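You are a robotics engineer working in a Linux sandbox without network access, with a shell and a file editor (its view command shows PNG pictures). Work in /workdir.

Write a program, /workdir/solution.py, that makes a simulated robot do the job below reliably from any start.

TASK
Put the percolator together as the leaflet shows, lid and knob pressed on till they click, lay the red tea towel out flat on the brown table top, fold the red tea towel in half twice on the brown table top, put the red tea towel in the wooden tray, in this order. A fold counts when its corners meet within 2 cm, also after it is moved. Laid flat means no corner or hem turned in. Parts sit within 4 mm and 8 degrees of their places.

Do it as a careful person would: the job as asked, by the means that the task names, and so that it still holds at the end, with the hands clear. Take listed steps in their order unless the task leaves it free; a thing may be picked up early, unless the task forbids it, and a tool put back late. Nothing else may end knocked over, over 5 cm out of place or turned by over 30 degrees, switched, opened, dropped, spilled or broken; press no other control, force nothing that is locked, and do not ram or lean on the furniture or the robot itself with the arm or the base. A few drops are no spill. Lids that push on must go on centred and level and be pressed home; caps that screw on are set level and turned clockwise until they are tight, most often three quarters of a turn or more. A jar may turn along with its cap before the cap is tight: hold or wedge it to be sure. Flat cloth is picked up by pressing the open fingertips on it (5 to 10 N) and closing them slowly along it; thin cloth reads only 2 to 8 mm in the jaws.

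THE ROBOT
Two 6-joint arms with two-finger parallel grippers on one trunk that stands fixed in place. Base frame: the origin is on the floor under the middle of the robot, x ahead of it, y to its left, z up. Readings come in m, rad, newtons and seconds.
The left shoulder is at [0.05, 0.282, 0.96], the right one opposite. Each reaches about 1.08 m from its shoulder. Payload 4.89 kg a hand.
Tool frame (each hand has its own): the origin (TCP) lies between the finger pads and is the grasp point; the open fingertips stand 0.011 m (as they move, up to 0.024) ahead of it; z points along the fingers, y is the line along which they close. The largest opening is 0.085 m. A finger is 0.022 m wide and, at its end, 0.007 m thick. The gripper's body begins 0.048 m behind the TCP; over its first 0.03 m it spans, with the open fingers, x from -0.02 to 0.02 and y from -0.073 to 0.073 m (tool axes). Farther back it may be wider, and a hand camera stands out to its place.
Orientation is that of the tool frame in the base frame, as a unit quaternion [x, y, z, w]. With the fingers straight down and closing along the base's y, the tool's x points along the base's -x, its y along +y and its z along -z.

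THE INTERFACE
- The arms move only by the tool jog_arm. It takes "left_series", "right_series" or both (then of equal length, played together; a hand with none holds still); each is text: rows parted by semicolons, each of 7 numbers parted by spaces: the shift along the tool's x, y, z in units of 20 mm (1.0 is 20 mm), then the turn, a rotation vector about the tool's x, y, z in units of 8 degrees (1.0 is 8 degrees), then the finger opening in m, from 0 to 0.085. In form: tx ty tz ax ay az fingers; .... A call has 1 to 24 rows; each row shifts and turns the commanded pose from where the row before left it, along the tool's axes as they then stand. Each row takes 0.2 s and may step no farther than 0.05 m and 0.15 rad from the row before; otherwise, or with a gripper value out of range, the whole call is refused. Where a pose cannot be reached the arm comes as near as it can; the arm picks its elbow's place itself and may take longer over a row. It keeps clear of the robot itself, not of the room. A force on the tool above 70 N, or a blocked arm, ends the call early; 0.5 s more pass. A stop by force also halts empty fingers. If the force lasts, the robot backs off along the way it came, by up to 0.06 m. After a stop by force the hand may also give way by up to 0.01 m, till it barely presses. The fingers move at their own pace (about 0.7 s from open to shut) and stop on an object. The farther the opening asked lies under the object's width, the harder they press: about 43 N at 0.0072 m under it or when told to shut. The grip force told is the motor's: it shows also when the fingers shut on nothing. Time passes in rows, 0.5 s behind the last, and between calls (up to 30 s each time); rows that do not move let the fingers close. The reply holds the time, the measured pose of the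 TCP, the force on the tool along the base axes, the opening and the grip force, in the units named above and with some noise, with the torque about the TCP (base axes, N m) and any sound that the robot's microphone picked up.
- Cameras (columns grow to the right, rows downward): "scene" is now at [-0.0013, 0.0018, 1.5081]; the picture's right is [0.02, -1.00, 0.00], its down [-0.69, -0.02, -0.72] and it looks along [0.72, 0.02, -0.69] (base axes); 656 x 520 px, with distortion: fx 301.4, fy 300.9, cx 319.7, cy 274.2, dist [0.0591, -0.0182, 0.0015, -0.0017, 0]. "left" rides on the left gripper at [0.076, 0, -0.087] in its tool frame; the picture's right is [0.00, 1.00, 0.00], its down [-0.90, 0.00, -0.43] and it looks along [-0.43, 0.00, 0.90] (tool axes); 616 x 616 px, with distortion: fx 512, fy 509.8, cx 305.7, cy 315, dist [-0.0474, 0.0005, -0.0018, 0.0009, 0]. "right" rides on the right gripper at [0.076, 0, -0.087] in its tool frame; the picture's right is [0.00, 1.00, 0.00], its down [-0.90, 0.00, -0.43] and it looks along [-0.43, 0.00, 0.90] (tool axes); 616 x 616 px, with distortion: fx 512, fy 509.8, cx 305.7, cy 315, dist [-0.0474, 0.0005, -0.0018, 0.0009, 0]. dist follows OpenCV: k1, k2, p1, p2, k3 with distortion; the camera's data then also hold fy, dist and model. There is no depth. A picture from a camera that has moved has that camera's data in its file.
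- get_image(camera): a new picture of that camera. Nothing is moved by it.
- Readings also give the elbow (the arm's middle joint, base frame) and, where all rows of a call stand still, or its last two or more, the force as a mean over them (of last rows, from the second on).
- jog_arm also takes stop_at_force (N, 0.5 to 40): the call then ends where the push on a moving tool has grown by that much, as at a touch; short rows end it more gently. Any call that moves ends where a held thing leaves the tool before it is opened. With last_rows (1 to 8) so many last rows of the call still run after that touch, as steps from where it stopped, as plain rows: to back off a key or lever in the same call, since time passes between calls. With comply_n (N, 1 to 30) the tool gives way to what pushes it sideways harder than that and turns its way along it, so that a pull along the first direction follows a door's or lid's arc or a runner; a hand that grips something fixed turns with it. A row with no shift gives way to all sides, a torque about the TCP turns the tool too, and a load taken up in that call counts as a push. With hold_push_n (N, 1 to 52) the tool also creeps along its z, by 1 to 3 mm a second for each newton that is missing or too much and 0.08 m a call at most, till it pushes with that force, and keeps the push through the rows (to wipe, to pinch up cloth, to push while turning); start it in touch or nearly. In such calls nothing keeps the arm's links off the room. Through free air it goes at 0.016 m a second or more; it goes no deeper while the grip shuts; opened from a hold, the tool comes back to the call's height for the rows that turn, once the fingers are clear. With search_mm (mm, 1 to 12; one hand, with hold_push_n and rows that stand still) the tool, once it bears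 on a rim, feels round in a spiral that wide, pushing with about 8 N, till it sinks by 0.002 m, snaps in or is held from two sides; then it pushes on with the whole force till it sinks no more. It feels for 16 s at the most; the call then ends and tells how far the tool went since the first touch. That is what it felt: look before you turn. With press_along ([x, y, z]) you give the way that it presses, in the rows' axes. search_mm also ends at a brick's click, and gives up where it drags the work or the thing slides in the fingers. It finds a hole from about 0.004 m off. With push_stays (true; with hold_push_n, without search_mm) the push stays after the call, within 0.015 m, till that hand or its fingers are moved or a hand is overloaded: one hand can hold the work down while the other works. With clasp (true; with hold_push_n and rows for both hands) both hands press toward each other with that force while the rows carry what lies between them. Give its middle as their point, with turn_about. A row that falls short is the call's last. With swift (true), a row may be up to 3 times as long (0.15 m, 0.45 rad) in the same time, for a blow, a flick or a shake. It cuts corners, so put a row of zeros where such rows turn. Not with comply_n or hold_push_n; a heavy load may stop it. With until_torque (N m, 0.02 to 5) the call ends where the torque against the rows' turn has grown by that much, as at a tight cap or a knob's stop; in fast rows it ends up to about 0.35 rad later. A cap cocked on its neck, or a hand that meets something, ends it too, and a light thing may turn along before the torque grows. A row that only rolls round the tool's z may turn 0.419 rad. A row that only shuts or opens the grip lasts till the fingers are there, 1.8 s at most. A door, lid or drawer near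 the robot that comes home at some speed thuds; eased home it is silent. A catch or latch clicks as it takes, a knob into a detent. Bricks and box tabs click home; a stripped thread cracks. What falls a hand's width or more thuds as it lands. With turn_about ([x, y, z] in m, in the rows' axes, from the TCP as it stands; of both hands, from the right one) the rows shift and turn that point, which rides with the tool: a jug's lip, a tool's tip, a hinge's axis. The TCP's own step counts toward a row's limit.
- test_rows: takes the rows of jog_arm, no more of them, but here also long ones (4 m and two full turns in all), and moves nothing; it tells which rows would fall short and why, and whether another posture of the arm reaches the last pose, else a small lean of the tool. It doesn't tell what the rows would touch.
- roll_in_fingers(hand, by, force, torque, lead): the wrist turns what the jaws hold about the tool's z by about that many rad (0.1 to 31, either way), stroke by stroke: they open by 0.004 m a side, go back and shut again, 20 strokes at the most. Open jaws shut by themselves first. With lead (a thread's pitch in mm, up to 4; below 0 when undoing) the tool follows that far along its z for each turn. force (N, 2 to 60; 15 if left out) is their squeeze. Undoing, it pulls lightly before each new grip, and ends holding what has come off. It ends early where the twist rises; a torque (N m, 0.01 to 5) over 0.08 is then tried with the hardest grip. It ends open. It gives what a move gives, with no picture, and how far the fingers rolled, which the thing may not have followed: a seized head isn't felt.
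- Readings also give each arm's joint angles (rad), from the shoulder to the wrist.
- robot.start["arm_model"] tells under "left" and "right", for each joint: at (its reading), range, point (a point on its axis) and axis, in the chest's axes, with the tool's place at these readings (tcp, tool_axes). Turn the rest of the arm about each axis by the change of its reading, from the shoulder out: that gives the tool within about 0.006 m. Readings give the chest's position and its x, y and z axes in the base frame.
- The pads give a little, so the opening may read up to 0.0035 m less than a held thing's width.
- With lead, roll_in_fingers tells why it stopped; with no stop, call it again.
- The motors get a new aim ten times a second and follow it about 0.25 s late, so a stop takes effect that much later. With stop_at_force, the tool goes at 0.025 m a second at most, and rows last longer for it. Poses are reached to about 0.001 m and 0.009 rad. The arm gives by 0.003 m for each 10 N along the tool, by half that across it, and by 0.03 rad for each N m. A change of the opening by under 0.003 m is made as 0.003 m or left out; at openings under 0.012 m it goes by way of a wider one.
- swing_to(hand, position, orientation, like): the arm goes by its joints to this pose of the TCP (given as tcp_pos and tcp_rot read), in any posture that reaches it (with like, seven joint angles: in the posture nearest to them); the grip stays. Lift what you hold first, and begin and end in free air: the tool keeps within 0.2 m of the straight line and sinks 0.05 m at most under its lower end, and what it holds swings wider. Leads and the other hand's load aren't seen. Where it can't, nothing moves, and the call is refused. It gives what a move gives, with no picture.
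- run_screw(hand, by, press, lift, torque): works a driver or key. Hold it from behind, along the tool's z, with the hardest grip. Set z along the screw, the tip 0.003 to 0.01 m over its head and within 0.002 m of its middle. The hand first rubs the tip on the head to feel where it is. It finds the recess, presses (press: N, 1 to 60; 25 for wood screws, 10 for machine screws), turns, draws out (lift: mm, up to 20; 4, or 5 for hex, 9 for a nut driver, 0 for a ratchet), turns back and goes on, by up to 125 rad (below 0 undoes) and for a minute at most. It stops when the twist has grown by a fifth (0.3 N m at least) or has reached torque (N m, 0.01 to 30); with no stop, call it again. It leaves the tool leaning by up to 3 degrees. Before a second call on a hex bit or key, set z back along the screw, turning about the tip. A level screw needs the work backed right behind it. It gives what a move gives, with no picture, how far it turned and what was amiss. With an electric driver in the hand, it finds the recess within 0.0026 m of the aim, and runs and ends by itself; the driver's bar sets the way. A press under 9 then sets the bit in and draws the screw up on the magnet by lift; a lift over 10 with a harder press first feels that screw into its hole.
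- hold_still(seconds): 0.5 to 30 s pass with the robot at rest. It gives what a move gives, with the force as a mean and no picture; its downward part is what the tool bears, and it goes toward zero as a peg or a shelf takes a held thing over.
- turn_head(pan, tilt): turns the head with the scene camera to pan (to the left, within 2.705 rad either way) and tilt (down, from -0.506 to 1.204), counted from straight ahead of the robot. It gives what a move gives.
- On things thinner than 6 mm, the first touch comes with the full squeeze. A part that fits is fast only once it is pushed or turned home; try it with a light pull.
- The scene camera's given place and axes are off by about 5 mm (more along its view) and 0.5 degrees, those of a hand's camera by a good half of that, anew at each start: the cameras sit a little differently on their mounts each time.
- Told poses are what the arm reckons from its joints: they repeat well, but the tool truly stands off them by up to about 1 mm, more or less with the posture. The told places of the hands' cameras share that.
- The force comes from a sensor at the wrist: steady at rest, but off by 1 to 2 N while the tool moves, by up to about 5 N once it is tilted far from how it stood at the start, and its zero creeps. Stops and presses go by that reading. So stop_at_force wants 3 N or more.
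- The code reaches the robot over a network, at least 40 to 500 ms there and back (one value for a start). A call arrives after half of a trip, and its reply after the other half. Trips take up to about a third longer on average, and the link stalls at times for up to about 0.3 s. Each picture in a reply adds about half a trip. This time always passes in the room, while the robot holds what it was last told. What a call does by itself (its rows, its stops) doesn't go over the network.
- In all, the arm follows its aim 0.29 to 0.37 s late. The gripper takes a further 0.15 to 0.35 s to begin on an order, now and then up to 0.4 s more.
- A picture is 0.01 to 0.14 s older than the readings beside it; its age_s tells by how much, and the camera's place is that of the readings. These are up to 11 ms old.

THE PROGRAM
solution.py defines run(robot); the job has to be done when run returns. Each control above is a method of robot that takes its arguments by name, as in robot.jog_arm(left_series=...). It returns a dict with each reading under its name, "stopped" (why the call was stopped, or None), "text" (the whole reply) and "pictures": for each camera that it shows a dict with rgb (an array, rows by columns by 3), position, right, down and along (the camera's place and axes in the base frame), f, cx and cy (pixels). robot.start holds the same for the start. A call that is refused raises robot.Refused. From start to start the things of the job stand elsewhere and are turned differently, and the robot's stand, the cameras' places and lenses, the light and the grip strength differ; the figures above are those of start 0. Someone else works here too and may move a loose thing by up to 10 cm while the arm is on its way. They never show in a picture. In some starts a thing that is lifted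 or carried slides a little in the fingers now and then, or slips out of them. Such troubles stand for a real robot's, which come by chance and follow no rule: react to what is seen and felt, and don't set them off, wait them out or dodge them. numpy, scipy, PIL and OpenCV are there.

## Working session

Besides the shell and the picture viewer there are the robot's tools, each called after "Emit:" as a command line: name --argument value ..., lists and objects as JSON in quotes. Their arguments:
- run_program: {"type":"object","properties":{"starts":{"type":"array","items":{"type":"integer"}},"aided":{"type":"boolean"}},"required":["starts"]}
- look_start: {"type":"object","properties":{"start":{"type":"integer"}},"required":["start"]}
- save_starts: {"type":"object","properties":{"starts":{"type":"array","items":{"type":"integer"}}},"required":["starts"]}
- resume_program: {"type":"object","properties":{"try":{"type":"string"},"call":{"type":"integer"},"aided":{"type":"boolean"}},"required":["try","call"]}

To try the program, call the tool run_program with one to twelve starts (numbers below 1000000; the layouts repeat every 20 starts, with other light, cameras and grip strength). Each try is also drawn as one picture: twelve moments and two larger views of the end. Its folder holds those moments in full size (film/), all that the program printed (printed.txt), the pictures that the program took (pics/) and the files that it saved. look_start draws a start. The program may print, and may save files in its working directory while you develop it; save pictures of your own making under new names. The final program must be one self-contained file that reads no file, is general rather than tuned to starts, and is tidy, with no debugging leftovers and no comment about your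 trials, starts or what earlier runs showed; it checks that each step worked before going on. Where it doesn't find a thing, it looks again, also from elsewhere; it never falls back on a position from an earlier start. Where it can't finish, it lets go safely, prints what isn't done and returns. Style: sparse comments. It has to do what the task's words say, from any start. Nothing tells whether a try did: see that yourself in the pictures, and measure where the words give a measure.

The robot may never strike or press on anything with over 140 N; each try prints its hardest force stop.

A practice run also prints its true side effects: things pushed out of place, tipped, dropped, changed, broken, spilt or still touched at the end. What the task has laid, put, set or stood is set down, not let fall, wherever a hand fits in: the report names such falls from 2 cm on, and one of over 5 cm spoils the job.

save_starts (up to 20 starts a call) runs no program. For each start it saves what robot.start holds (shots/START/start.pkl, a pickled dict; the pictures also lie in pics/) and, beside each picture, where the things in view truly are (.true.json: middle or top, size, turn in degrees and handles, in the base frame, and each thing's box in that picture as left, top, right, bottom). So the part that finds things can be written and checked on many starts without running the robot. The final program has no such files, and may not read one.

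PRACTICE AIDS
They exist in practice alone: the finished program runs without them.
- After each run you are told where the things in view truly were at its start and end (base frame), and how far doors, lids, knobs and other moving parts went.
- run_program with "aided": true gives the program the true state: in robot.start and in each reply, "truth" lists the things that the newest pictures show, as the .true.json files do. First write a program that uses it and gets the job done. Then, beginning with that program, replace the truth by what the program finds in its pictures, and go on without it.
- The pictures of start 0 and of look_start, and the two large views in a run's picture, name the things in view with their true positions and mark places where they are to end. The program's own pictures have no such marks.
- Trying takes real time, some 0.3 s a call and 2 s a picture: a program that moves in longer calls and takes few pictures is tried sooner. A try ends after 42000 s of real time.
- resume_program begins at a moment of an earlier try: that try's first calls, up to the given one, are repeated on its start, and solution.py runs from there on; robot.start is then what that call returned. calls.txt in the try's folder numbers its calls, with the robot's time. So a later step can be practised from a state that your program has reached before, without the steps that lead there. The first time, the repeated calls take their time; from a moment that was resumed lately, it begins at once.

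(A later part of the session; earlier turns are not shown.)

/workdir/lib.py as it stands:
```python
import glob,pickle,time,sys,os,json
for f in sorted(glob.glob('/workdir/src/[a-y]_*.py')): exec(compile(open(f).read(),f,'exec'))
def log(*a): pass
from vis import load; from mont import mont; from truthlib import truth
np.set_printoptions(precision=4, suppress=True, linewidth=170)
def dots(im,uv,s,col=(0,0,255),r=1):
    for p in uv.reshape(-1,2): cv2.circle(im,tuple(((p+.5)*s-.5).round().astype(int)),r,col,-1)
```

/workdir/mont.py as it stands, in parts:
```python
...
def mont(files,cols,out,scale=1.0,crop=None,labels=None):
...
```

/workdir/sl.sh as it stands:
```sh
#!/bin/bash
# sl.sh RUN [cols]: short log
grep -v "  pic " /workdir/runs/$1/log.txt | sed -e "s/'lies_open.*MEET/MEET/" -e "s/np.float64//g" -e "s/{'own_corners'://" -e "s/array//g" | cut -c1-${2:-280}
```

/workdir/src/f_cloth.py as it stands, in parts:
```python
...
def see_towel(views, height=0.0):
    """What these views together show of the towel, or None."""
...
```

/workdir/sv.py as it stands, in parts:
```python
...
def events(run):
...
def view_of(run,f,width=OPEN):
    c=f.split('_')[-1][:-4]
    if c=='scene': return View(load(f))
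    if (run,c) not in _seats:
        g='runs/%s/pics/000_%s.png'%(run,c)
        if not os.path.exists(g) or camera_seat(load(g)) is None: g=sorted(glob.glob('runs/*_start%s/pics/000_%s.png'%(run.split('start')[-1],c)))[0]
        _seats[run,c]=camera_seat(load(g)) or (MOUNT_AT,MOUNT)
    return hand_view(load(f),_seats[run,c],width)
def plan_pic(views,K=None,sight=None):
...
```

View /workdir/v/b.png

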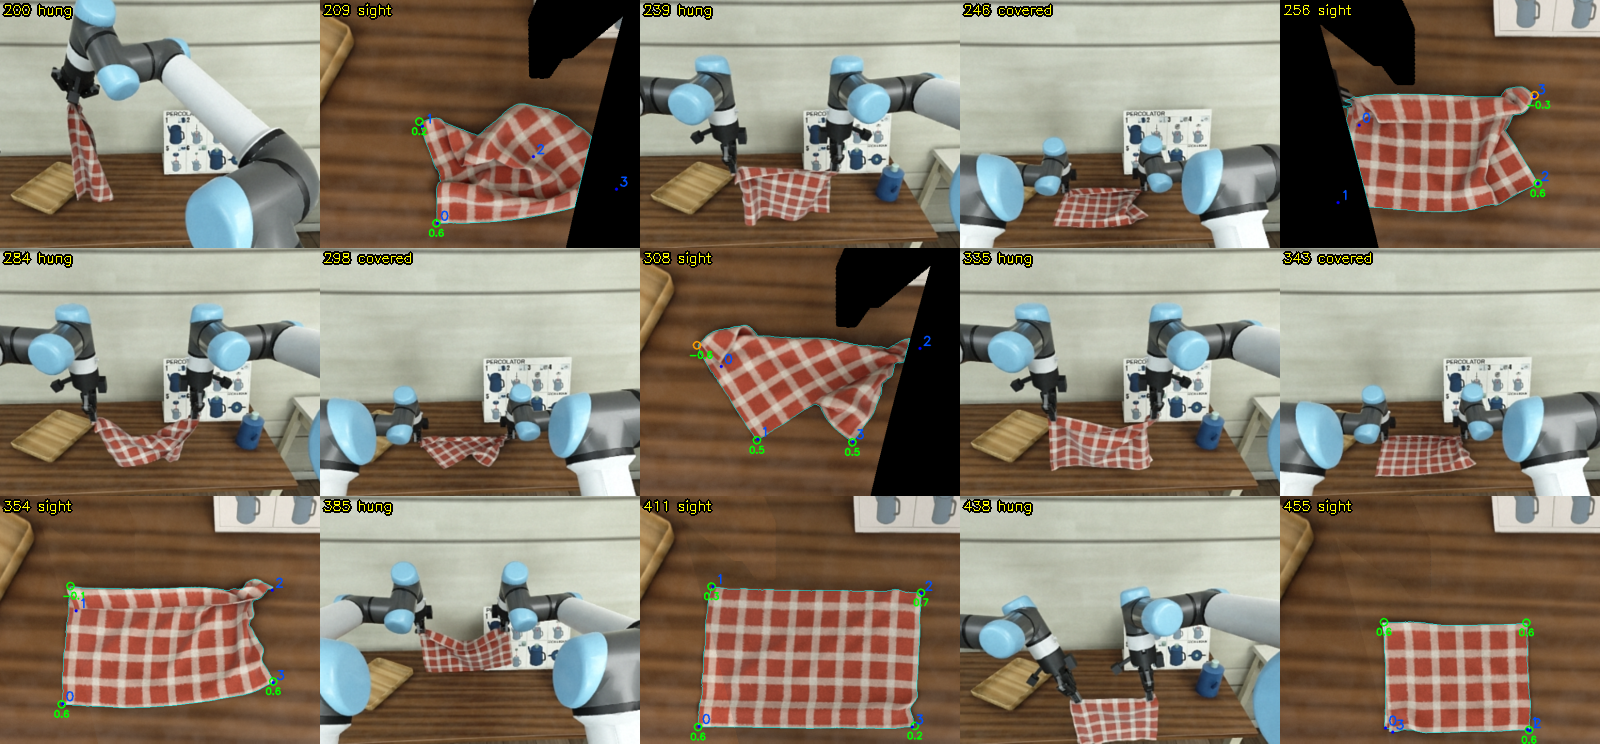

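View /workdir/v/a.png

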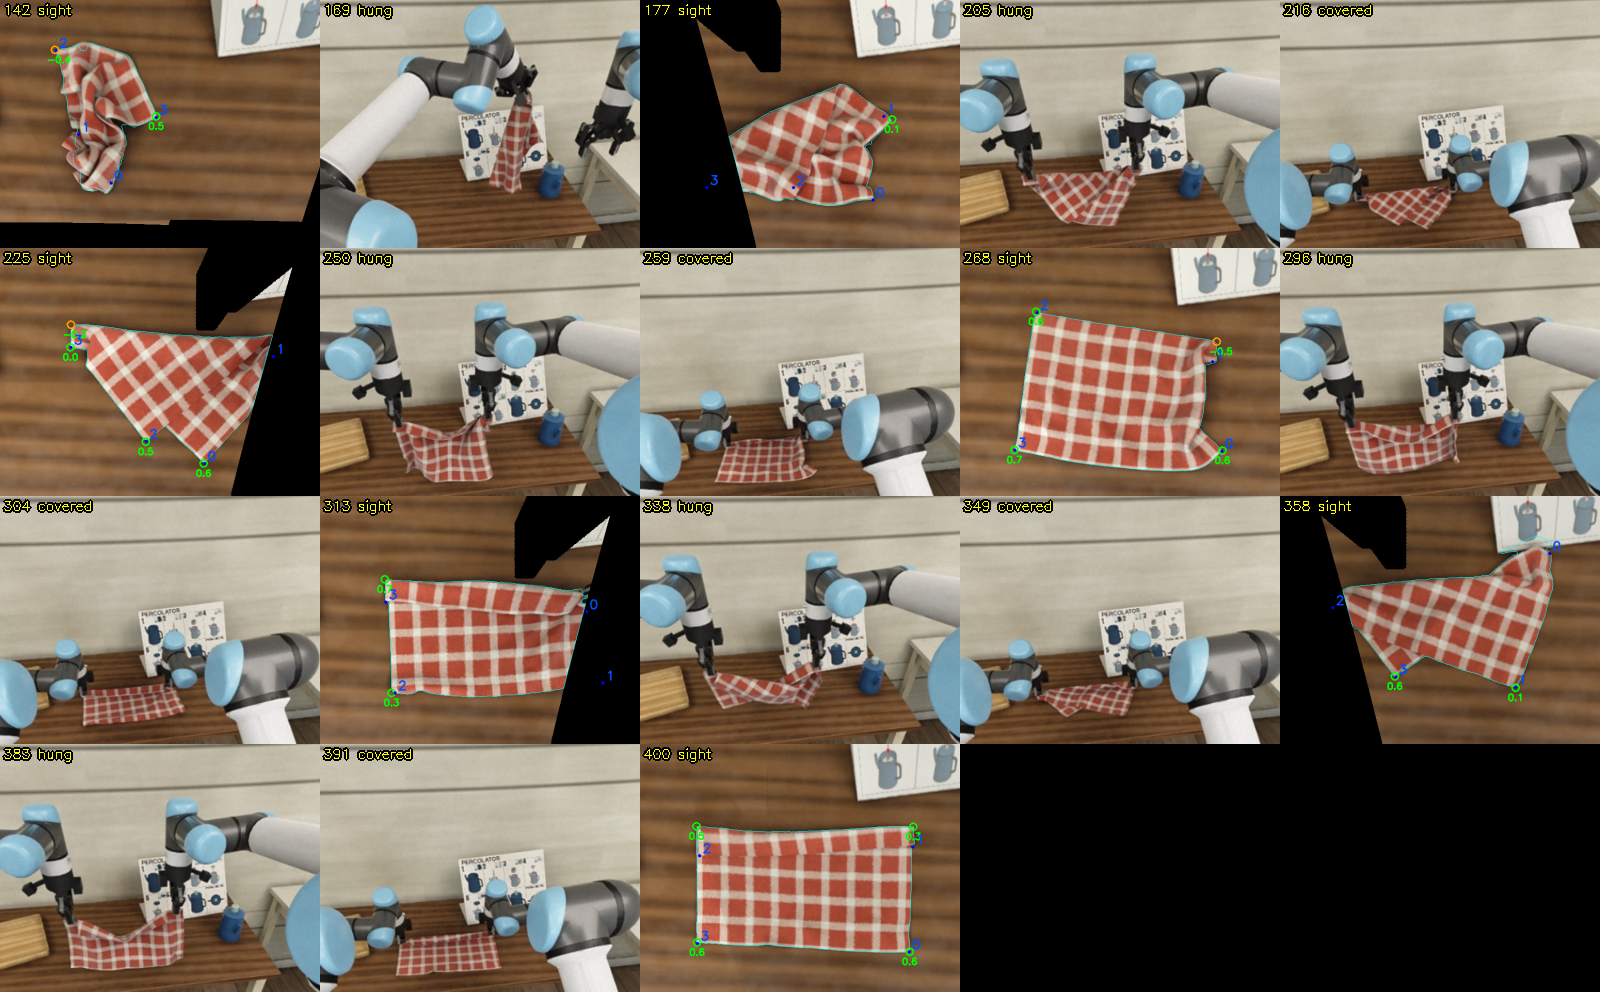

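```bash
cd /workdir; cat src/c_parts.py src/e_pot.py src/z_run.py
```

```text
# The percolator's parts as the cameras see them

# rings: (radius, height, polarity, whole); walls: (radius, height) at both ends; paint: (radius, height) of a plain ring
Shape = namedtuple("Shape", "name colour radius top rings walls paint")
POT = Shape("pot", "blue", 0.05, 0.125, [(0.043, 0.125, 0, True), (0.0398, 0.125, -1, True), (0.05, 0.0, 0, False)],
            [(0.0497, 0.005, 0.0433, 0.12)], (0.036, 0.118))
STEM = Shape("pump stem", "grey", 0.025, 0.116, [(0.025, 0.0035, 1, True), (0.01, 0.061, 0, True), (0.0038, 0.1152, 0, True)],
             [(0.004, 0.072, 0.004, 0.112)], (0.017, 0.004))
BASKET = Shape("basket", "grey", 0.029, 0.038, [(0.029, 0.038, 1, True), (0.0263, 0.038, -1, True), (0.007, 0.037, 1, True),
                                                (0.0044, 0.037, -1, True), (0.029, 0.0, 0, False)], [], (0.02, 0.03))
DISC = Shape("spreader disc", "grey", 0.03, 0.014, [(0.0297, 0.0033, 1, True), (0.008, 0.014, 0, True), (0.0044, 0.014, -1, True)],
             [], (0.026, 0.003))
LID = Shape("lid", "blue", 0.045, 0.029, [(0.0445, 0.0094, 0, True), (0.009, 0.029, 0, True)], [], (0.033, 0.013))
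KNOB = Shape("knob", "green", 0.015, 0.026, [(0.015, 0.023, 1, True), (0.015, 0.0, 0, False)], [(0.015, 0.003, 0.015, 0.02)],
             (0.008, 0.024))
PARTS = [STEM, BASKET, DISC, LID, KNOB]
Pose = namedtuple("Pose", "foot axis share")


def edges_of(shape, foot, axis, eye, density=1.0):
    """The edges of a round thing that show from the eye; foot may be an array of places."""
    foot = np.asarray(foot, float)[..., None, :]
    u = unit(eye - foot - ((eye - foot) @ axis)[..., None] * axis)
    v = np.cross(axis, u)
    points, tangents, polarity = [], [], []
    for radius, height, sign, whole in shape.rings:
        count = int(density * (12 + 1100 * radius))
        a = (np.linspace(0, 2 * np.pi, count, endpoint=False) if whole else np.linspace(-1.1, 1.1, count // 2))[:, None]
        points.append(foot + height * axis + radius * (np.cos(a) * u + np.sin(a) * v))
        tangents.append(np.cos(a) * v - np.sin(a) * u)
        polarity += [sign] * len(a)
    for r0, h0, r1, h1 in shape.walls:
        t = np.linspace(0, 1, int(8 * density))[:, None]
        radius, height = r0 + (r1 - r0) * t, h0 + (h1 - h0) * t
        slant = np.clip((r0 + (r1 - r0) / (h1 - h0) * ((eye - foot) @ axis - h0)) / ((eye - foot) * u).sum(-1), -0.9, 0.9)[..., None]
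        for side in (1, -1):
            points.append(foot + height * axis + radius * (slant * u + side * np.sqrt(1 - slant ** 2) * v))
            tangents.append(np.broadcast_to(axis, points[-1].shape))
            polarity += [0] * len(t)
    return np.concatenate(points, -2), np.concatenate(tangents, -2), np.array(polarity)


def fit_shape(view, shape, foot, axis=UP, shift=0.004, lift=0.0006, tilt=1e-4, reaches=(5, 3, 1.5, 1.5)):
    top = foot + shape.top * axis

    def pose(x):
        leaning = Rot.from_rotvec([x[3], x[4], 0]).apply(axis)
        return top + x[:3] - shape.top * leaning, leaning

    x, share = fit_edges(view, lambda y: edges_of(shape, *pose(y), view.pos), np.zeros(5), [shift, shift, lift, tilt, tilt], reaches)
    return Pose(*pose(x), share)


def edge_scores(view, shape, feet, axis=UP, span=1.5):
    points, tangents, polarity = edges_of(shape, feet, axis, view.pos, 0.5)
    uv, n = view.normals(points, tangents)
    seen = view.sees(uv)
    return (np.minimum(view.steps(uv, n, polarity, span), 1.0) * seen).sum(-1) / np.maximum(seen.sum(-1), 0.6 * seen.shape[-1])


def painted(view, colour):
    red, yellow, _ = chroma(view.rgb, 1.5)
    if colour == "blue":
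        return (red + yellow < -0.25).astype(np.float32)
    pale = (np.abs(yellow) < 0.22) & (red > -0.3)
    return (pale & (red < (0.04 if colour == "green" else 0.22))).astype(np.float32)


def best_fit(view, shape, feet, gap, tries=3, span=1.5, axis=UP, **freedom):
    """Fits the shape from the most promising of these places."""
    best = Pose(np.zeros(3), UP, 0.0)
    scores = edge_scores(view, shape, feet, axis, span) if len(feet) else np.zeros(1)
    for _ in range(tries):
        if scores.max() < 0.2:
            break
        foot = feet[scores.argmax()]
        best = max(best, fit_shape(view, shape, foot, axis, **freedom), key=lambda p: p.share)
        scores = scores * (norm(feet - foot) > gap)
    return best


def grid(xs, ys, zs, step):
    return np.stack(np.meshgrid(*(np.arange(lo, hi + 1e-6, step) for lo, hi in (xs, ys, zs))), -1).reshape(-1, 3)


def find_on_table(view, shape, xs, ys, height=0.0):
    step = np.clip(0.006 * (view.pos[2] - TABLE - height - shape.top), 0.001, 0.0025)
    feet = grid(xs, ys, [TABLE + height] * 2, step)
    uv = view.project(feet[:, None] + np.c_[shape.paint[0] * toward(np.arange(0, 360, 45)), np.full(8, shape.paint[1])])
    seen = view.sees(uv)
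    feet = feet[(sample(painted(view, shape.colour), uv) * seen).sum(1) > np.maximum(0.7 * seen.sum(1), 2.5)]
    return best_fit(view, shape, feet, 0.005, 5)


# Putting the percolator together

# grip: the width held; opening: the jaws before and after; tips: the fingertips' height over the part's foot;
# entry, seat: the height of its foot over the table where it meets its place and where it is home
Job = namedtuple("Job", "shape grip opening tips entry seat clicks")
JOBS = [Job(STEM, 0.008, 0.03, 0.092, 0.012, 0.004, False), Job(BASKET, 0.014, 0.026, 0.0292, 0.120, 0.065, False),
        Job(DISC, 0.016, 0.034, 0.005, 0.120, 0.103, False), Job(LID, 0.018, 0.038, 0.0195, 0.125, 0.1186, True),
        Job(KNOB, 0.03, 0.048, 0.010, 0.1476, 0.137, True)]
LID_SEAT = JOBS[3].seat


def hand_balls(width):
    """The hand as balls (x, y, z, radius) in the tool frame."""
    y, tip = width / 2, tip_ahead(width)
    half = [(x, y + 0.004, z, 0.006) for x in (-0.006, 0.006) for z in (tip - 0.006, tip - 0.018)]
    half += [(0, y + 0.006, tip - 0.035, 0.014), (0, y + 0.018, tip - 0.052, 0.018), (0, 0.053, -0.065, 0.02), (0, 0.02, -0.068, 0.022)]
    middle = [(0, 0, -0.11, 0.045), (0, 0, -0.16, 0.045), (0.045, 0, -0.1, 0.02), (0.08, 0.012, -0.095, 0.022), (0.08, -0.012, -0.095, 0.022)]
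    return np.array(half + [(x, -y, z, r) for x, y, z, r in half] + middle)


def clearance(pos, R, width, posts):
    """The least gap between the hand and upright posts (x, y, radius, height)."""
    balls, posts = hand_balls(width), np.array(posts)
    centres = (pos + balls[:, :3] @ R.T)[:, None]
    beside, above = norm(centres[..., :2] - posts[:, :2]) - posts[:, 2], centres[..., 2] - TABLE - posts[:, 3]
    return (np.hypot(np.maximum(beside, 0), np.maximum(above, 0)) - balls[:, 3:]).min()


def spout_heading(view, foot):
    red, yellow, light = chroma(view.rgb)
    dark = ((light < np.median(light) - 0.3) & (np.abs(red) < 0.2) & (np.abs(yellow) < 0.2)).astype(np.float32)
    body = View.__new__(View)
    body.__dict__.update(view.__dict__, mask=view.mask.copy())
    body.hide(np.array([foot + [*(r * toward(a)), h] for a in range(0, 360, 15) for r, h in ((0.05, 0), (0.043, 0.125))]), 2)
    angles = np.arange(0, 360, 2)
    score = 0
    for image, outline in ((painted(view, "blue"), [(0.062, 0.078), (0.068, 0.088), (0.074, 0.1), (0.078, 0.11)]),
                           (dark, [(-0.058, 0.11), (-0.07, 0.11), (-0.078, 0.1), (-0.078, 0.08), (-0.078, 0.06), (-0.068, 0.04)])):
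        uv = view.project(np.stack([foot + np.c_[r * toward(angles), np.full(len(angles), h)] for r, h in outline], 1))
        score = score + ((sample(image, uv) - 0.3) * body.sees(uv)).mean(1)
    return angles[ndi.gaussian_filter1d(score, 2, mode="wrap").argmax()]


def right_edge(view):
    """Where the table ends on the right: the wood's grain runs along y, so the first sharp change along y is its edge."""
    ys = np.arange(-0.36, -0.66, -0.002)
    uv = view.project(np.stack([*np.meshgrid(np.arange(0.66, 0.92, 0.004), ys), np.full((len(ys), 65), TABLE)], -1))
    tone, seen = sample(view.tone, uv), view.sees(uv)
    both = seen[3:] & seen[:-3]
    share = (both & (norm(tone[3:] - tone[:-3]) > 0.5)).sum(1) / np.maximum(both.sum(1), 15)
    ends = np.flatnonzero((share > 0.7) | (both.sum(1) < 15))
    return ys[ends[0] if len(ends) else -1]


class Assembly:
    def __init__(self, rig):
        self.rig, self.hand = rig, rig.right
        self.places, self.spout, self.stem_off, self.done, self.taken_at = {}, 0.0, np.zeros(3), [], None

    def pot_posts(self):
        pot = self.places[POT.name][:2]
        return [(*pot, 0.05, 0.135), (*pot, 0.016, 0.165 if KNOB in self.done else 0.135)] + [
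            (*(pot + r * toward(self.spout)), 0.014, 0.122) for r in (-0.078, -0.06, 0.06, 0.078)]

    def posts(self, without):
        return self.pot_posts() + [(*self.places[s.name][:2], s.radius, s.top) for s in PARTS if s is not without and s not in self.done]

    def travel(self, pos, R, width=None, height=0.2):
        hand = self.hand
        z = max(TABLE + height, min(hand.pos[2], pos[2]))
        return hand.move((np.r_[hand.pos[:2], max(z, hand.pos[2])],), (np.r_[pos[:2], max(z, pos[2])], R, width), (pos,))

    def locate(self, view, shape, span=None):
        """Finds a thing on the table, anywhere or within span of its last place, and notes where it stands."""
        xs, ys = ((0.62, 1.05), (-0.6, 0.3)) if span is None else self.places[shape.name][:2, None] + [-span, span]
        lidded = shape is POT and LID in self.done
        found = find_on_table(view, LID if lidded else shape, xs, ys, LID_SEAT * lidded)
        log("locate", shape.name, span, found.foot, round(found.share, 2))
        if found.share < (0.64 if span is None else 0.58):
            return None
        self.places[shape.name] = at(found.foot)
        if shape is POT and span is None:
            self.spout = spout_heading(view, at(found.foot))
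        return found.foot - UP * LID_SEAT * lidded

    def survey(self, wanted):
        """Looks over the table from one place after another; gives the wanted things that it doesn't find."""
        missing = list(wanted)
        spots = [(0.7, -0.3, 0), (0.83, -0.3, 10), (0.82, -0.05, 10), (0.7, -0.04, 0), (0.7, 0.14, 0), (0.7, -0.46, 0),
                 (0.84, -0.46, 10), (0.76, -0.18, 5)]
        if wanted[0].name in self.places:
            x, y = self.places[wanted[0].name][:2]
            spots.insert(0, (np.clip(x - 0.03, 0.68, 0.84), y, 3))
        for x, y, lean in spots:
            self.travel(at((x, y), 0.31), tool(0, lean), OPEN if self.hand.asked > 0 else None)
            view = self.hand.look()
            missing = [shape for shape in missing if self.locate(view, shape) is None]
            if not missing:
                break
        return missing

    def find(self, *wanted):
        missing = self.survey(wanted)
        if missing:
            raise Trouble("the %s was not found standing on the table" % missing[0].name)

    def held_at(self, job, foot, R):
        return foot + UP * (job.tips + tip_drop(R, job.grip))

    def plan(self, job):
        """The tool's axes for taking the part and for setting it in the pot."""
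        hand, foot, pot = self.hand, self.places[job.shape.name], self.places[POT.name]
        options = []
        for lean in (10, 18, 26, 34):
            for swing in (0, 20, -20, 40, -40, 60, -60, 80, -80, 100, -100):
                R = tool(hand.bearing(foot) + swing, lean)
                gap = min(clearance(self.held_at(job, foot, R) + UP * h, R, job.opening, self.posts(job.shape)) for h in (0, 0.03, 0.06))
                options.append((lean / 10 + abs(swing) / 50 + 400 * max(0, 0.015 - gap), lean, R))
        for _, lean, R in sorted(options, key=lambda o: o[0]):
            over = tool(hand.bearing(pot), lean)
            if hand.reaches((self.held_at(job, foot, R), R), (self.held_at(job, foot + UP * 0.17, R), R),
                            (self.held_at(job, pot + UP * (max(job.entry, 0.125) + 0.05), over), over)):
                return R, over
        raise Trouble("the %s is out of reach" % job.shape.name)

    def take(self, job):
        """Grips the part; gives the axes to carry it with and its pose in the tool, or None."""
        hand, shape = self.hand, job.shape
        R, over = self.plan(job)
        self.travel(at(self.places[shape.name], shape.top + 0.045), R, job.opening)
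        foot = self.locate(hand.look(), shape, 0.02)
        if foot is None:
            return None
        grasp = self.held_at(job, foot, R)
        hand.settle(np.r_[grasp[:2], TABLE + shape.top + 0.004 + tip_drop(R, job.opening)], R)
        hand.feel(grasp)
        log("down", (hand.pos - grasp) * 1000, hand.force)
        if norm(hand.pos - grasp) < 0.003 and abs(hand.grip(0) - job.grip) < 0.005:
            self.taken_at = grasp, R
            return over, Pose(hand.R.T @ (foot - hand.pos), hand.R.T @ UP, 1.0)
        hand.grip(job.opening)
        return None

    def in_hand(self, view, shape, held):
        """The part's pose in the tool as the picture shows it, for it may have slid."""
        plain = shape._replace(rings=[(r, h, 0, whole) for r, h, _, whole in shape.rings])
        best = held._replace(share=0.5)
        for slant in (0, 5, -5, 11, -11):
            T = turn(Y, slant)
            feet = view.tool_pos + (T @ held.foot + grid((-0.006, 0.006), (0, 0), (-0.003, 0.009), 0.001)) @ view.tool_R.T
            found = best_fit(view, plain, feet, 0.002, axis=view.tool_R @ T @ held.axis, shift=0.002, lift=0.002, tilt=0.04)
            if found.share > best.share:
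                best = Pose(view.tool_R.T @ (found.foot - view.tool_pos), view.tool_R.T @ found.axis, found.share)
            if best.share > 0.62:
                break
        log("held", (best.foot - held.foot) * 1000, np.degrees(best.axis - held.axis), round(best.share, 2))
        return best

    def press(self, push):
        hand = self.hand
        self.rig.play({hand: [(hand.pos, hand.R, 0)] * 5}, hold_push_n=push, press_along=list(-hand.R[2]))
        log("press", push, hand.pos, hand.force, hand.width)

    def insert(self, job, R, held):
        """Brings the held part to its seat; False if it left the fingers on the way."""
        hand, shape = self.hand, job.shape
        for nudge in (0 * X, 0 * X, X, -X, Y, -Y):
            for _ in range(3):
                over = self.places[POT.name] + UP * (max(job.entry, 0.125) + 0.045) - R @ held.foot
                self.travel(over, R, height=over[2] - TABLE)
                if abs(hand.width - job.grip) > 0.005:
                    return False
                view = hand.look()
                held = self.in_hand(view, shape, held)
                view.hide(edges_of(shape, view.tool_pos + view.tool_R @ held.foot, view.tool_R @ held.axis, view.pos)[0], 3)
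                pot = self.locate(view, POT, 0.012)
                if pot is not None:
                    break
                self.find(POT)
            else:
                raise Trouble("the pot was not found")
            upright = Rot.align_vectors([UP], [R @ held.axis])[0].as_matrix() @ R
            base = pot + 0.002 * nudge + self.stem_off * (shape in (BASKET, DISC)) - upright @ held.foot
            hand.settle(base + UP * (job.entry + 0.005), upright)
            rest, snaps = hand.force[2], self.rig.snaps
            if hand.feel(base + UP * max(job.entry - 0.006, job.seat - 0.004), 0.01) and job.entry - job.seat > 0.003:
                hand.feel(base + UP * (job.seat - 0.005), 0.02)
            log("in", (hand.pos - base) * 1000, hand.force)
            if abs(hand.width - job.grip) > 0.005:
                return False
            if job.clicks:
                self.press(20)
            if self.rig.snaps > snaps or hand.pos[2] - base[2] < job.seat + (0.004 if job.clicks else 0.008):
                for push in (35, 46) * job.clicks:
                    if self.rig.snaps == snaps:
                        self.press(push)
                hand.bear(rest + 1)
                hand.grip(job.grip + 0.008)
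                hand.move((at(hand.pos, max(0.125, job.seat + shape.top) + 0.06),))
                if job.clicks and self.rig.snaps == snaps:
                    self.push_home(job)
                return True
            hand.bear(rest)
        raise Trouble("the %s would not go into its place" % shape.name)

    def push_home(self, job):
        """Presses on the part's top with the shut fingers."""
        hand, pot = self.hand, self.places[POT.name]
        R = tool(hand.bearing(pot), 10)
        top = at(pot, job.seat + job.shape.top + tip_drop(R, 0)) - R[:, 2] * [1, 1, 0] * tip_ahead(0)
        hand.move((top + UP * 0.015, R, 0))
        rest = hand.force[2]
        hand.feel(top - UP * 0.005)
        self.press(52)
        hand.bear(rest)
        hand.move((hand.pos + UP * 0.04, None, job.opening))

    def seated(self, job):
        """Looks whether the part sits in its place."""
        view, shape = self.hand.look(), job.shape
        pot = self.places[POT.name]
        if not job.clicks:
            pot = fit_shape(view, POT, pot, lift=0.002).foot
        found = best_fit(view, shape, grid(*(pot[:2, None] + [-0.005, 0.005]), [pot[2] + job.seat] * 2, 0.0007), 0.002, lift=0.001)
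        off = (found.foot - pot) * [1, 1, 0]
        log("seated", (found.foot - pot) * 1000, round(found.share, 2), TRUTH(shape))
        if shape in (STEM, BASKET) and found.share > 0.45:
            self.stem_off = off
        return found.share > (0.35 if shape is STEM else 0.5) and norm(off) < 0.005

    def fit(self, job):
        for _ in range(5):
            taken = self.take(job)
            if taken and self.insert(job, *taken):
                if self.seated(job) or self.survey([job.shape]):
                    return
            else:
                self.hand.move((at(self.hand.pos, 0.22), None, job.opening))
                self.find(job.shape, POT)
        raise Trouble("the %s is not in its place" % job.shape.name)

    def put_down(self):
        """Sets a part that is still in the hand back where it was taken."""
        hand = self.hand
        if hand.asked == 0 and hand.width > 0.004:
            if self.taken_at:
                grasp, R = self.taken_at
                self.travel(grasp + UP * 0.03, R, height=0.3)
                hand.feel(grasp - UP * 0.01)
            hand.grip(hand.width + 0.012)
            hand.shift(UP * 0.06, speed=0.08)

    def run(self):
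        self.find(POT, *PARTS)
        for job in JOBS:
            log("==", job.shape.name)
            self.fit(job)
            self.done.append(job.shape)
        self.taken_at = None

    def slide(self, goal):
        """Leads the finished percolator over the table by its knob, with a light pull that also tries the knob and the lid."""
        hand, job = self.hand, JOBS[-1]
        for _ in range(4):
            pot = self.places[POT.name]
            R = next((R for R in (tool(hand.bearing(pot), lean) for lean in (10, 18, 26))
                      if hand.reaches((at(pot, 0.24), R), (at(goal, 0.24), R))), tool(hand.bearing(pot), 34))
            self.travel(at(pot, 0.215), R, job.opening, 0.215)
            pot = self.locate(hand.look(), POT, 0.02)
            if pot is None:
                self.find(POT)
                continue
            grasp = self.held_at(job, pot + UP * job.seat, R)
            hand.settle(grasp + UP * 0.022, R)
            hand.feel(grasp)
            rest = hand.force[2]
            fast = abs(hand.grip(0) - job.grip) < 0.005 and hand.bear(rest - 2.5)
            log("pull", fast, hand.force, (hand.pos - grasp) * 1000)
            if fast:
                hand.shift(at(goal) - at(pot), speed=0.07)
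                self.places[POT.name] = at(pot + hand.pos - grasp)
                log("slid", hand.force, (hand.pos - grasp) * 1000)
            else:
                hand.feel(grasp - UP * 0.003)
            hand.bear(rest + 1)
            hand.grip(job.opening)
            hand.move((at(hand.pos, 0.215),))
            if not fast:
                self.push_home(job)
            elif self.locate(hand.look(), POT, 0.01) is not None and self.seated(job) and norm(self.places[POT.name] - at(goal)) < 0.015:
                return
        raise Trouble("the percolator's lid and knob don't hold")

    def make_room(self):
        """Sets the percolator aside; gives the place where it stood."""
        home = self.places[POT.name]
        self.travel(at((0.74, -0.46), 0.31), tool(), OPEN)
        edge = right_edge(self.hand.look())
        log("edge", edge)
        self.slide((min(home[0], 0.85), min(home[1], max(edge + 0.075, -0.46))))
        return home


def run(robot):
    rig = Rig(robot)
    worker = percolator = Assembly(rig)
    undone = ["the percolator is put together", "the towel lies folded in the tray", "the percolator is back in its place"]
    try:
        percolator.run()
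        home = percolator.make_room()
        log("STATE", percolator.places[POT.name].tolist(), percolator.spout)
        undone.pop(0)
        worker = Towel(rig, percolator.pot_posts())
        worker.run()
        undone.pop(0)
        worker.fly({})
        worker = percolator
        percolator.slide(home)
        print("Done.")
    except (Trouble, Again, robot.Refused) as why:
        print("Stopped: %s. Not done: %s." % (why, "; ".join(undone)))
        with suppress(Trouble, Again, robot.Refused):
            worker.put_down()
    with suppress(robot.Refused):
        rig.glide({hand: [hand.leaning(at(hand.pos, max(hand.pos[2] - TABLE, 0.3)), hand.R)] for hand in (rig.left, rig.right)})
```

```bash
cd /workdir; cat src/b_eye.py; ./sl.sh 033_start103 240 | head -30; ./sl.sh 033_start111 240 | head -30; cat dev/r2.py
```

```text
# Cameras

MOUNT_AT = np.array([0.0764, 0.0, -0.0868])
MOUNT = turn(Y, -25.48) @ turn(UP, 90)


def sample(image, uv):
    flat = uv.reshape(-1, 2).astype(np.float32)
    grid = np.pad(flat, ((0, -len(flat) % 512), (0, 0))).reshape(-1, 512, 2)
    out = cv2.remap(image, grid, None, cv2.INTER_LINEAR, borderMode=cv2.BORDER_REPLICATE)
    return out.reshape(-1, *image.shape[2:])[:len(flat)].reshape(*uv.shape[:-1], *image.shape[2:])


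class View:
    def __init__(self, picture):
        self.rgb = np.ascontiguousarray(picture["rgb"])
        self.pos = np.array(picture["position"], float)
        self.R = Rot.from_matrix(np.array([picture[k] for k in ("right", "down", "along")], float).T).as_matrix()
        self.K = np.array([[picture["f"], 0, picture["cx"]], [0, picture.get("fy", picture["f"]), picture["cy"]], [0, 0, 1.0]])
        self.dist = np.array(picture.get("dist", np.zeros(5)), float)
        self.tone = cv2.GaussianBlur(np.sqrt(self.rgb.astype(np.float32) + 4), (0, 0), 0.8)
        self.mask = np.pad(np.full(np.subtract(self.rgb.shape[:2], 6), 255, np.uint8), 3)

    def project(self, points):
        c = (np.asarray(points, float) - self.pos) @ self.R
        x, y = (np.clip(c[..., i] / np.maximum(c[..., 2], 1e-3), -1.7, 1.7) for i in (0, 1))
        k1, k2, p1, p2, k3 = self.dist
        r = x * x + y * y
        near = np.minimum(r, 2.5)
        gain = 1 + near * (k1 + near * (k2 + near * k3))
        u, v = x * gain + 2 * p1 * x * y + p2 * (r + 2 * x * x), y * gain + p1 * (r + 2 * y * y) + 2 * p2 * x * y
        return np.stack([self.K[0, 0] * u + self.K[0, 2], self.K[1, 1] * v + self.K[1, 2]], -1)

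    def sees(self, uv):
        return sample(self.mask, uv) > 200

    def hide(self, points, margin=0):
        hull = cv2.convexHull(self.project(points).round().astype(np.int32))
        cv2.fillConvexPoly(self.mask, hull, 0)
        if margin:
            cv2.polylines(self.mask, [hull], True, 0, 2 * margin)

    def normals(self, points, tangents):
        uv = self.project(points)
        return uv, -left_of(unit(self.project(points + 1e-4 * tangents) - uv))

    def steps(self, uv, normals, polarity, span=0.7):
        d = sample(self.tone, uv + normals * span) - sample(self.tone, uv - normals * span)
        return np.where(polarity == 0, np.sqrt((d * d).mean(-1)), np.maximum(0, polarity * d.mean(-1)))


def fit_edges(view, model, guess, spread, reaches=(5, 3, 1.5, 1.5)):
    """Moves a model's edges (points, tangents, polarities) onto the picture's; gives its parameters and the share found."""
    x, spread, share = np.array(guess, float), np.array(spread, float), 0.0
    for reach in reaches:
        points, tangents, polarity = model(x)
        uv, n = view.normals(points, tangents)
        off = np.arange(-reach - 0.5, reach + 0.51, 0.5)
        s = view.steps(uv[:, None] + off[:, None] * n[:, None], n[:, None], polarity[:, None])
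        peak = (s[:, 1:-1] >= s[:, :-2]) & (s[:, 1:-1] > s[:, 2:])
        i, k = np.arange(len(s)), (peak * s[:, 1:-1] * np.exp(-0.5 * (off[1:-1] / reach) ** 2)).argmax(1) + 1
        before, top, after = s[i, k - 1], s[i, k], s[i, k + 1]
        seen = view.sees(uv)
        good = seen & peak[i, k - 1] & (top > 0.2)
        if good.sum() < 8:
            return x, 0.0
        aim = uv + (off[k] + 0.25 * good * (before - after) / np.minimum(before - 2 * top + after, -1e-6))[:, None] * n

        def miss(y):
            return ((view.project(model(y)[0]) - aim) * n).sum(1)

        J = np.stack([(miss(x + e * 1e-3) - miss(x)) * 1e3 for e in np.diag(spread)], 1)
        for _ in range(6):
            r = miss(x)
            w = good * np.minimum(top, 0.8) / (1 + (r / (0.35 * reach)) ** 2) ** 2
            x = x - spread * np.linalg.solve(J.T @ (J * w[:, None]) + np.eye(len(x)), J.T @ (w * r) + (x - guess) / spread)
        share = (good & (np.abs(miss(x)) < 1.0)).sum() / max(seen.sum(), 0.4 * len(seen))
    return x, share


def pad_edges():
    """The edges of the open finger pads, in the tool frame."""
    face, joint, back, near, far, tip, heel, nose = 0.0425, 0.04397, 0.04909, 0.011, -0.01086, 0.01093, -0.0265, 0.00913
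    lines = [((near, joint, -0.0245), (near, joint, 0.004), -1, 16), ((near, back, 0.004), (near, back, -0.0245), 0, 16),
             ((far, face, -0.0245), (far, face, 0.004), 1, 16), ((-0.005, face, tip), (0.005, face, tip), 1, 8),
             ((near, 0.048, heel), (near, 0.045, heel), -1, 8), ((0.01, 0.0435, nose), (0.01, 0.048, nose), 0, 8)]
    rows = [(*(p * [1, side, 1]), *(unit(np.subtract(b, a)) * [1, side, 1]), polarity * side)
            for side in (1, -1) for a, b, polarity, count in lines for p in np.linspace(a, b, count)]
    return np.array(rows)[:, :3], np.array(rows)[:, 3:6], np.array(rows)[:, 6]


def camera_seat(picture):
    """Where the hand's camera truly sits on the tool, from where it sees the open pads; None if they don't show well."""
    view = View(picture)
    view.pos, view.R = MOUNT_AT, MOUNT
    points, tangents, polarity = pad_edges()
    grid = np.arange(-0.0108, 0.011, 0.0006)
    shifts = np.stack(np.meshgrid(grid, grid, grid[::2]), -1).reshape(-1, 3)
    _, n = view.normals(points, tangents)
    score = np.minimum(view.steps(view.project(points[::3] + shifts[:, None]), n[::3], polarity[::3], 2.0), 1.2).mean(1)
    x, share = fit_edges(view, lambda y: (Rot.from_rotvec(y[3:]).apply(points) + y[:3], tangents, polarity),
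                         np.r_[shifts[score.argmax()], 0, -0.0032, 0], [0.01] * 3 + [0.005] * 3)
    back = turn(Y, -0.18) @ Rot.from_rotvec(-x[3:]).as_matrix()
    return (back @ (MOUNT_AT - x[:3]), back @ MOUNT) if share > 0.75 else None


def box(xs, ys, zs):
    return np.array([(x, y, z) for x in xs for y in ys for z in zs])


def hand_view(picture, seat, width):
    view = View(picture)
    view.tool_R = view.R @ MOUNT.T
    view.tool_pos = view.pos - view.tool_R @ MOUNT_AT
    view.pos, view.R = view.tool_pos + view.tool_R @ seat[0], view.tool_R @ seat[1]
    y, tip = width / 2, tip_ahead(width)
    pad = box((-0.011, 0.011), (y, y + 0.0066), (tip - 0.002, tip - 0.038))
    link = np.vstack([box((-0.007, 0.007), (y + 0.006, y + 0.013), [tip - 0.007]),
                      box((-0.013, 0.013), (y + 0.002, y + 0.016), (tip - 0.036, tip - 0.07))])
    knuckle = np.vstack([box((-0.014, 0.014), (y + 0.01, y + 0.033), [tip - 0.045]), box((-0.014, 0.014), (y + 0.01, 0.07), [-0.058])])
    for side in (1, -1):
        for piece in (pad, link, knuckle):
            view.hide(view.tool_pos + (piece * [1, side, 1]) @ view.tool_R.T, 4)
    return view


def chroma(rgb, blur=1.0):
    x = np.log(cv2.GaussianBlur(rgb.astype(np.float32), (0, 0), blur) + 4)
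    return x[..., 0] - x[..., 1], x[..., 1] - x[..., 2], x.mean(2)
  3.0 locate pot None [ 0.9273 -0.1869  0.7396] 0.92
  3.0 locate pump stem None [ 0.7997 -0.0715  0.7401] 0.88
  3.0 locate basket None [ 0.8943 -0.3304  0.7401] 1.0
  3.0 locate spreader disc None [ 0.9116 -0.3322  0.74  ] 0.48
  3.0 locate lid None [ 0.6863 -0.3814  0.7403] 0.96
  3.0 locate knob None [ 0.8089 -0.1646  0.7401] 0.93
  7.5 locate spreader disc None [ 0.9049 -0.3323  0.74  ] 0.48
 10.9 locate spreader disc None [0.8622 0.1149 0.74  ] 0.28
 13.6 locate spreader disc None [ 0.698  -0.0619  0.7402] 0.96
 13.6 == pump stem
 16.9 locate pump stem 0.02 [ 0.7997 -0.0702  0.7401] 0.68
 21.2 down [-0.6347  0.3961 -0.2481] [0.2 0.2 0.2]
 25.9 held [-0.1234  0.8147 -0.1359] [ 0.5631 -0.0576 -0.0977] 0.64
 25.9 locate pot 0.012 [ 0.9274 -0.1871  0.7395] 0.97
 29.1   !! 16 ['stopped in row 8 (right hand): the held thing left the tool; the commanded pose is now the measured one']
 31.7   !! 18 ["stopped in row 3 (right hand): the force on the tool changed by as much as was asked; the commanded pose now lies on the row's line, as far along as the tool go"]
 31.7 in [ 0.471   0.2804 27.3732] [-0.6  0.3  2.1]
 35.9 locate pump stem None [ 0.6964 -0.0666  0.74  ] 0.4
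 35.9 locate pot None [ 0.9276 -0.1874  0.7397] 0.82
 39.9 locate pump stem None [ 1.0353 -0.2883  0.74  ] 0.31
 42.9 locate pump stem None [ 1.0415 -0.2915  0.74  ] 0.31
 46.5 locate pump stem None [ 1.0388 -0.1799  0.7401] 0.37
 49.4 locate pump stem None [0.8744 0.0751 0.74  ] 0.32
 52.7 locate pump stem None [0.846  0.1286 0.74  ] 0.34
 57.7 locate pump stem None [ 0.8874 -0.3318  0.74  ] 0.34
 60.8 locate pump stem None [ 1.0312 -0.4281  0.74  ] 0.29
 64.5 locate pump stem None [ 1.0386 -0.2814  0.74  ] 0.35
  3.0 locate pot None [ 0.9221 -0.1782  0.7396] 0.91
  3.0 locate pump stem None [ 0.9092 -0.4542  0.74  ] 0.85
  3.0 locate basket None [ 0.6927 -0.0829  0.74  ] 0.87
  3.0 locate spreader disc None [ 0.7724 -0.2154  0.7402] 0.95
  3.0 locate lid None [ 0.6963 -0.3409  0.7404] 0.95
  3.0 locate knob None [ 0.8688 -0.3517  0.74  ] 1.0
  3.0 == pump stem
  8.6 locate pump stem 0.02 [ 0.9093 -0.453   0.7403] 0.77
 13.1 down [-0.8172 -0.0975  0.3696] [ 0.1 -0.2 -0.1]
 16.8   !! 8 ['stopped in row 6 (right hand): the held thing left the tool; the commanded pose is now the measured one']
 20.7 locate pump stem None [ 1.0421 -0.4374  0.74  ] 0.33
 20.7 locate pot None [ 0.9964 -0.4179  0.74  ] 0.17
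 24.6 locate pump stem None [ 1.0294 -0.1958  0.74  ] 0.34
 24.6 locate pot None [ 0.9221 -0.1781  0.7395] 0.9
 28.2 locate pump stem None [ 1.0468 -0.454   0.74  ] 0.34
 31.9 locate pump stem None [ 1.0363 -0.1773  0.74  ] 0.34
 35.0 locate pump stem None [ 0.6915 -0.0777  0.74  ] 0.38
 38.4 locate pump stem None [ 0.7048 -0.0988  0.74  ] 0.27
 43.5 locate pump stem None [ 1.0393 -0.3484  0.74  ] 0.33
 46.8 locate pump stem None [ 1.0282 -0.4255  0.74  ] 0.32
 50.7 locate pump stem None [ 0.6918 -0.0872  0.74  ] 0.43
_run=run
def run(robot):
    try: _run(Spy(robot))
    except Cap: print('CAP')
```

```bash
cd /workdir; cat > t17.py <<'E'
# montage of chosen surveys: RUN:time ...
exec(open('sv.py').read().split("if __name__")[0])
ims=[];labels=[]
for a in sys.argv[1:]:
    run,t=a.split(':'); t=float(t)
    e=min((e for e in events(run) if e['what']=='sight' and e['pics']),key=lambda e:abs(e['t']-t))
    fs=e['pics'][-2:]; fs=fs if len({f.split('_')[-1] for f in fs})==len(fs) else fs[-1:]
    vs=[view_of(run,f) for f in fs if 'scene' not in f]; ims.append(plan_pic(vs,e['K'],see_towel(vs))); labels.append('%s %.0f'%(run[-3:],e['t']))
cols=5 if len(ims)>12 else 4 if len(ims)>6 else 3
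mont(ims,cols,'v/a.png',1600/cols/620,labels=labels)
E
P=033_start; python3 t17.py ${P}104:198 ${P}104:249 ${P}104:294 ${P}104:333 ${P}104:382 ${P}104:428 ${P}105:203 ${P}105:247 ${P}105:388 ${P}105:436 ${P}106:190 ${P}106:240 ${P}106:286 ${P}107:217 ${P}107:264 ${P}107:317 ${P}107:362 ${P}109:225 ${P}109:273 ${P}101:216
```

```text
(no output)
```

View /workdir/v/a.png

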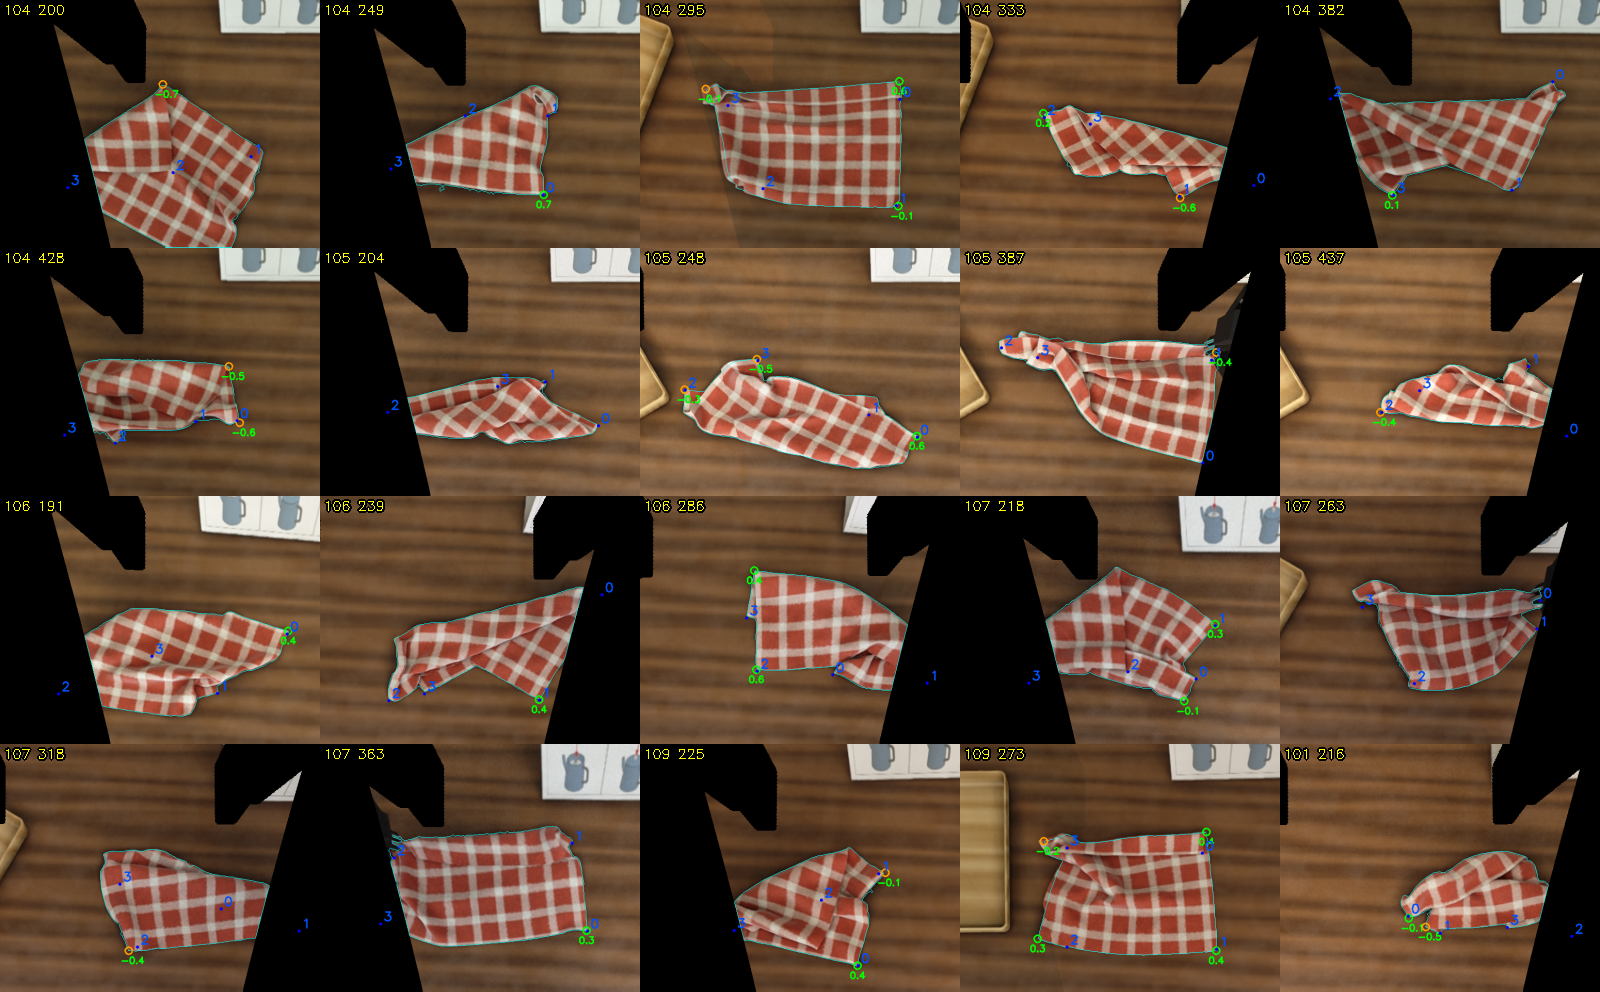

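```bash
cd /workdir; ./sl.sh 033_start101 420 | awk '$1>300 && $1<336' | cut -c1-330; grep -h "!!" runs/033_start1*/log.txt | grep -v "snap\|changed by as much" | sed -e 's/^ *[0-9.]* *!! [0-9]* //' | cut -c1-150 | sed -e 's/[0-9]\+/N/g' | sort | uniq -c | sort -rn | head; grep -h " taut " runs/033_start1*/log.txt | cut -c1-100 | head -40 | awk '{print $3}' | cut -c1-5 | sort | tr '\n' ' '
```

```text
304.8 sight False [ 0.8589 -0.0022] [([0.844, 0.194], 92, (0.5)), ([0.904, 0.209], 83, (-0.3)), ([0.764, 0.048], 119, (-0.91)), ([0.759, -0.131], 54, (-2.96))]  [[0.845, 0.194, 0.741], [0.782, 0.055, 0.741], [0.759, -0.132, 0.741], [0.879, -0.204, 0.747]], 'lies_open': 0.34, 'top_z': 0.782}
304.8 == second [0.8439 0.1936] 0.3769186658640434 0.39292054009941085
308.4 moved? 0.01 0.06 0.33 3248 9198
310.7 over [(([0.8822, 0.1792, 0.7689]), 44.1, ([ 0., -0.,  1.]))]  [[0.845, 0.194, 0.741], [0.782, 0.055, 0.741], [0.759, -0.132, 0.741], [0.879, -0.204, 0.747]], 'lies_open': 0.34, 'top_z': 0.782} 
315.9 level [(-2.1)] [(1.9)]
323.3 shut [(([0.908 , 0.184 , 0.7648]), 6.0, ([ 5., -4., 12.]))]  [[0.884, 0.201, 0.741], [0.804, 0.068, 0.741], [0.759, -0.132, 0.741], [0.879, -0.204, 0.747]], 'lies_open': 0.32, 'top_z': 0.784} 
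325.3 lifted [(([0.9054, 0.185 , 0.7691]), 6.0, ([ 0., -2.,  0.]))]  [[0.881, 0.201, 0.741], [0.804, 0.067, 0.741], [0.759, -0.132, 0.741], [0.879, -0.204, 0.747]], 'lies_open': 0.32, 'top_z': 0.784} 
326.6   !! 190 ['left hand out of reach, approached as far as the arm can: row 2 (row 2: joint 3 at its end (1 is at the shoulder); short by 0.023 m and 0.0 rad)']
326.6 AGAIN the way was blocked
326.6 down [(([ 0.872 , -0.1824,  0.8156]), 2.4, ([ 0.,  0., -1.]))]  [[0.882, 0.2, 0.741], [0.807, 0.066, 0.741], [0.763, -0.129, 0.742], [0.879, -0.204, 0.777]], 'lies_open': 0.3, 'top_z': 0.809} 
329.9 opened [(([ 0.872 , -0.1829,  0.816 ]), 34.8, ([ 1., -1., -1.]))]  [[0.883, 0.2, 0.741], [0.806, 0.066, 0.741], [0.765, -0.127, 0.743], [0.883, -0.196, 0.741]], 'lies_open': 0.33, 'top_z': 0.782} 
335.7 sight False [ 0.8791 -0.0068] [([0.932, -0.185], 98, (0.45)), ([0.862, -0.193], 100, (-0.34)), ([0.795, 0.064], 130, (-1.5)), ([0.809, 0.105], 137, (-1.94)), ([0.769, -0.127], 53, (-2.81))]  [[0.883, 0.2, 0.741], [0.806, 0.066, 0.741], [0.765, -0.127, 0.743], [0.883, -0.196, 0.741]], 'lies_open': 0.33, 'top_z': 0.782}
335.7 == second [ 0.932  -0.1847] 0.37100280399522373 0.380647196744101
      5 ['left hand out of reach, approached as far as the arm can: row N (row N: joint N at its end (N is at the shoulder); short by N.N m and N.N rad)']
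      3 ['stopped in row N (right hand): the held thing left the tool; the commanded pose is now the measured one']
      1 ['left hand out of reach, approached as far as the arm can: row N (row N: joint N at its end (N is at the shoulder); short by N.N m and N.N rad)
      1 ["left hand out of reach, approached as far as the arm can: row N (row N: the arm can't take that pose from this posture; short by N.N m and N.N rad
0.274 0.297 0.299 0.305 0.319 0.326 0.334 0.337 0.338 0.357 0.363 0.364 0.364 0.370 0.371 0.373 0.376 0.376 0.376 0.378 0.381 0.391 0.403 0.411 0.421 0.422 0.431 0.434 0.441 0.442 0.447 0.448 0.449 0.449 0.449 0.449 
```

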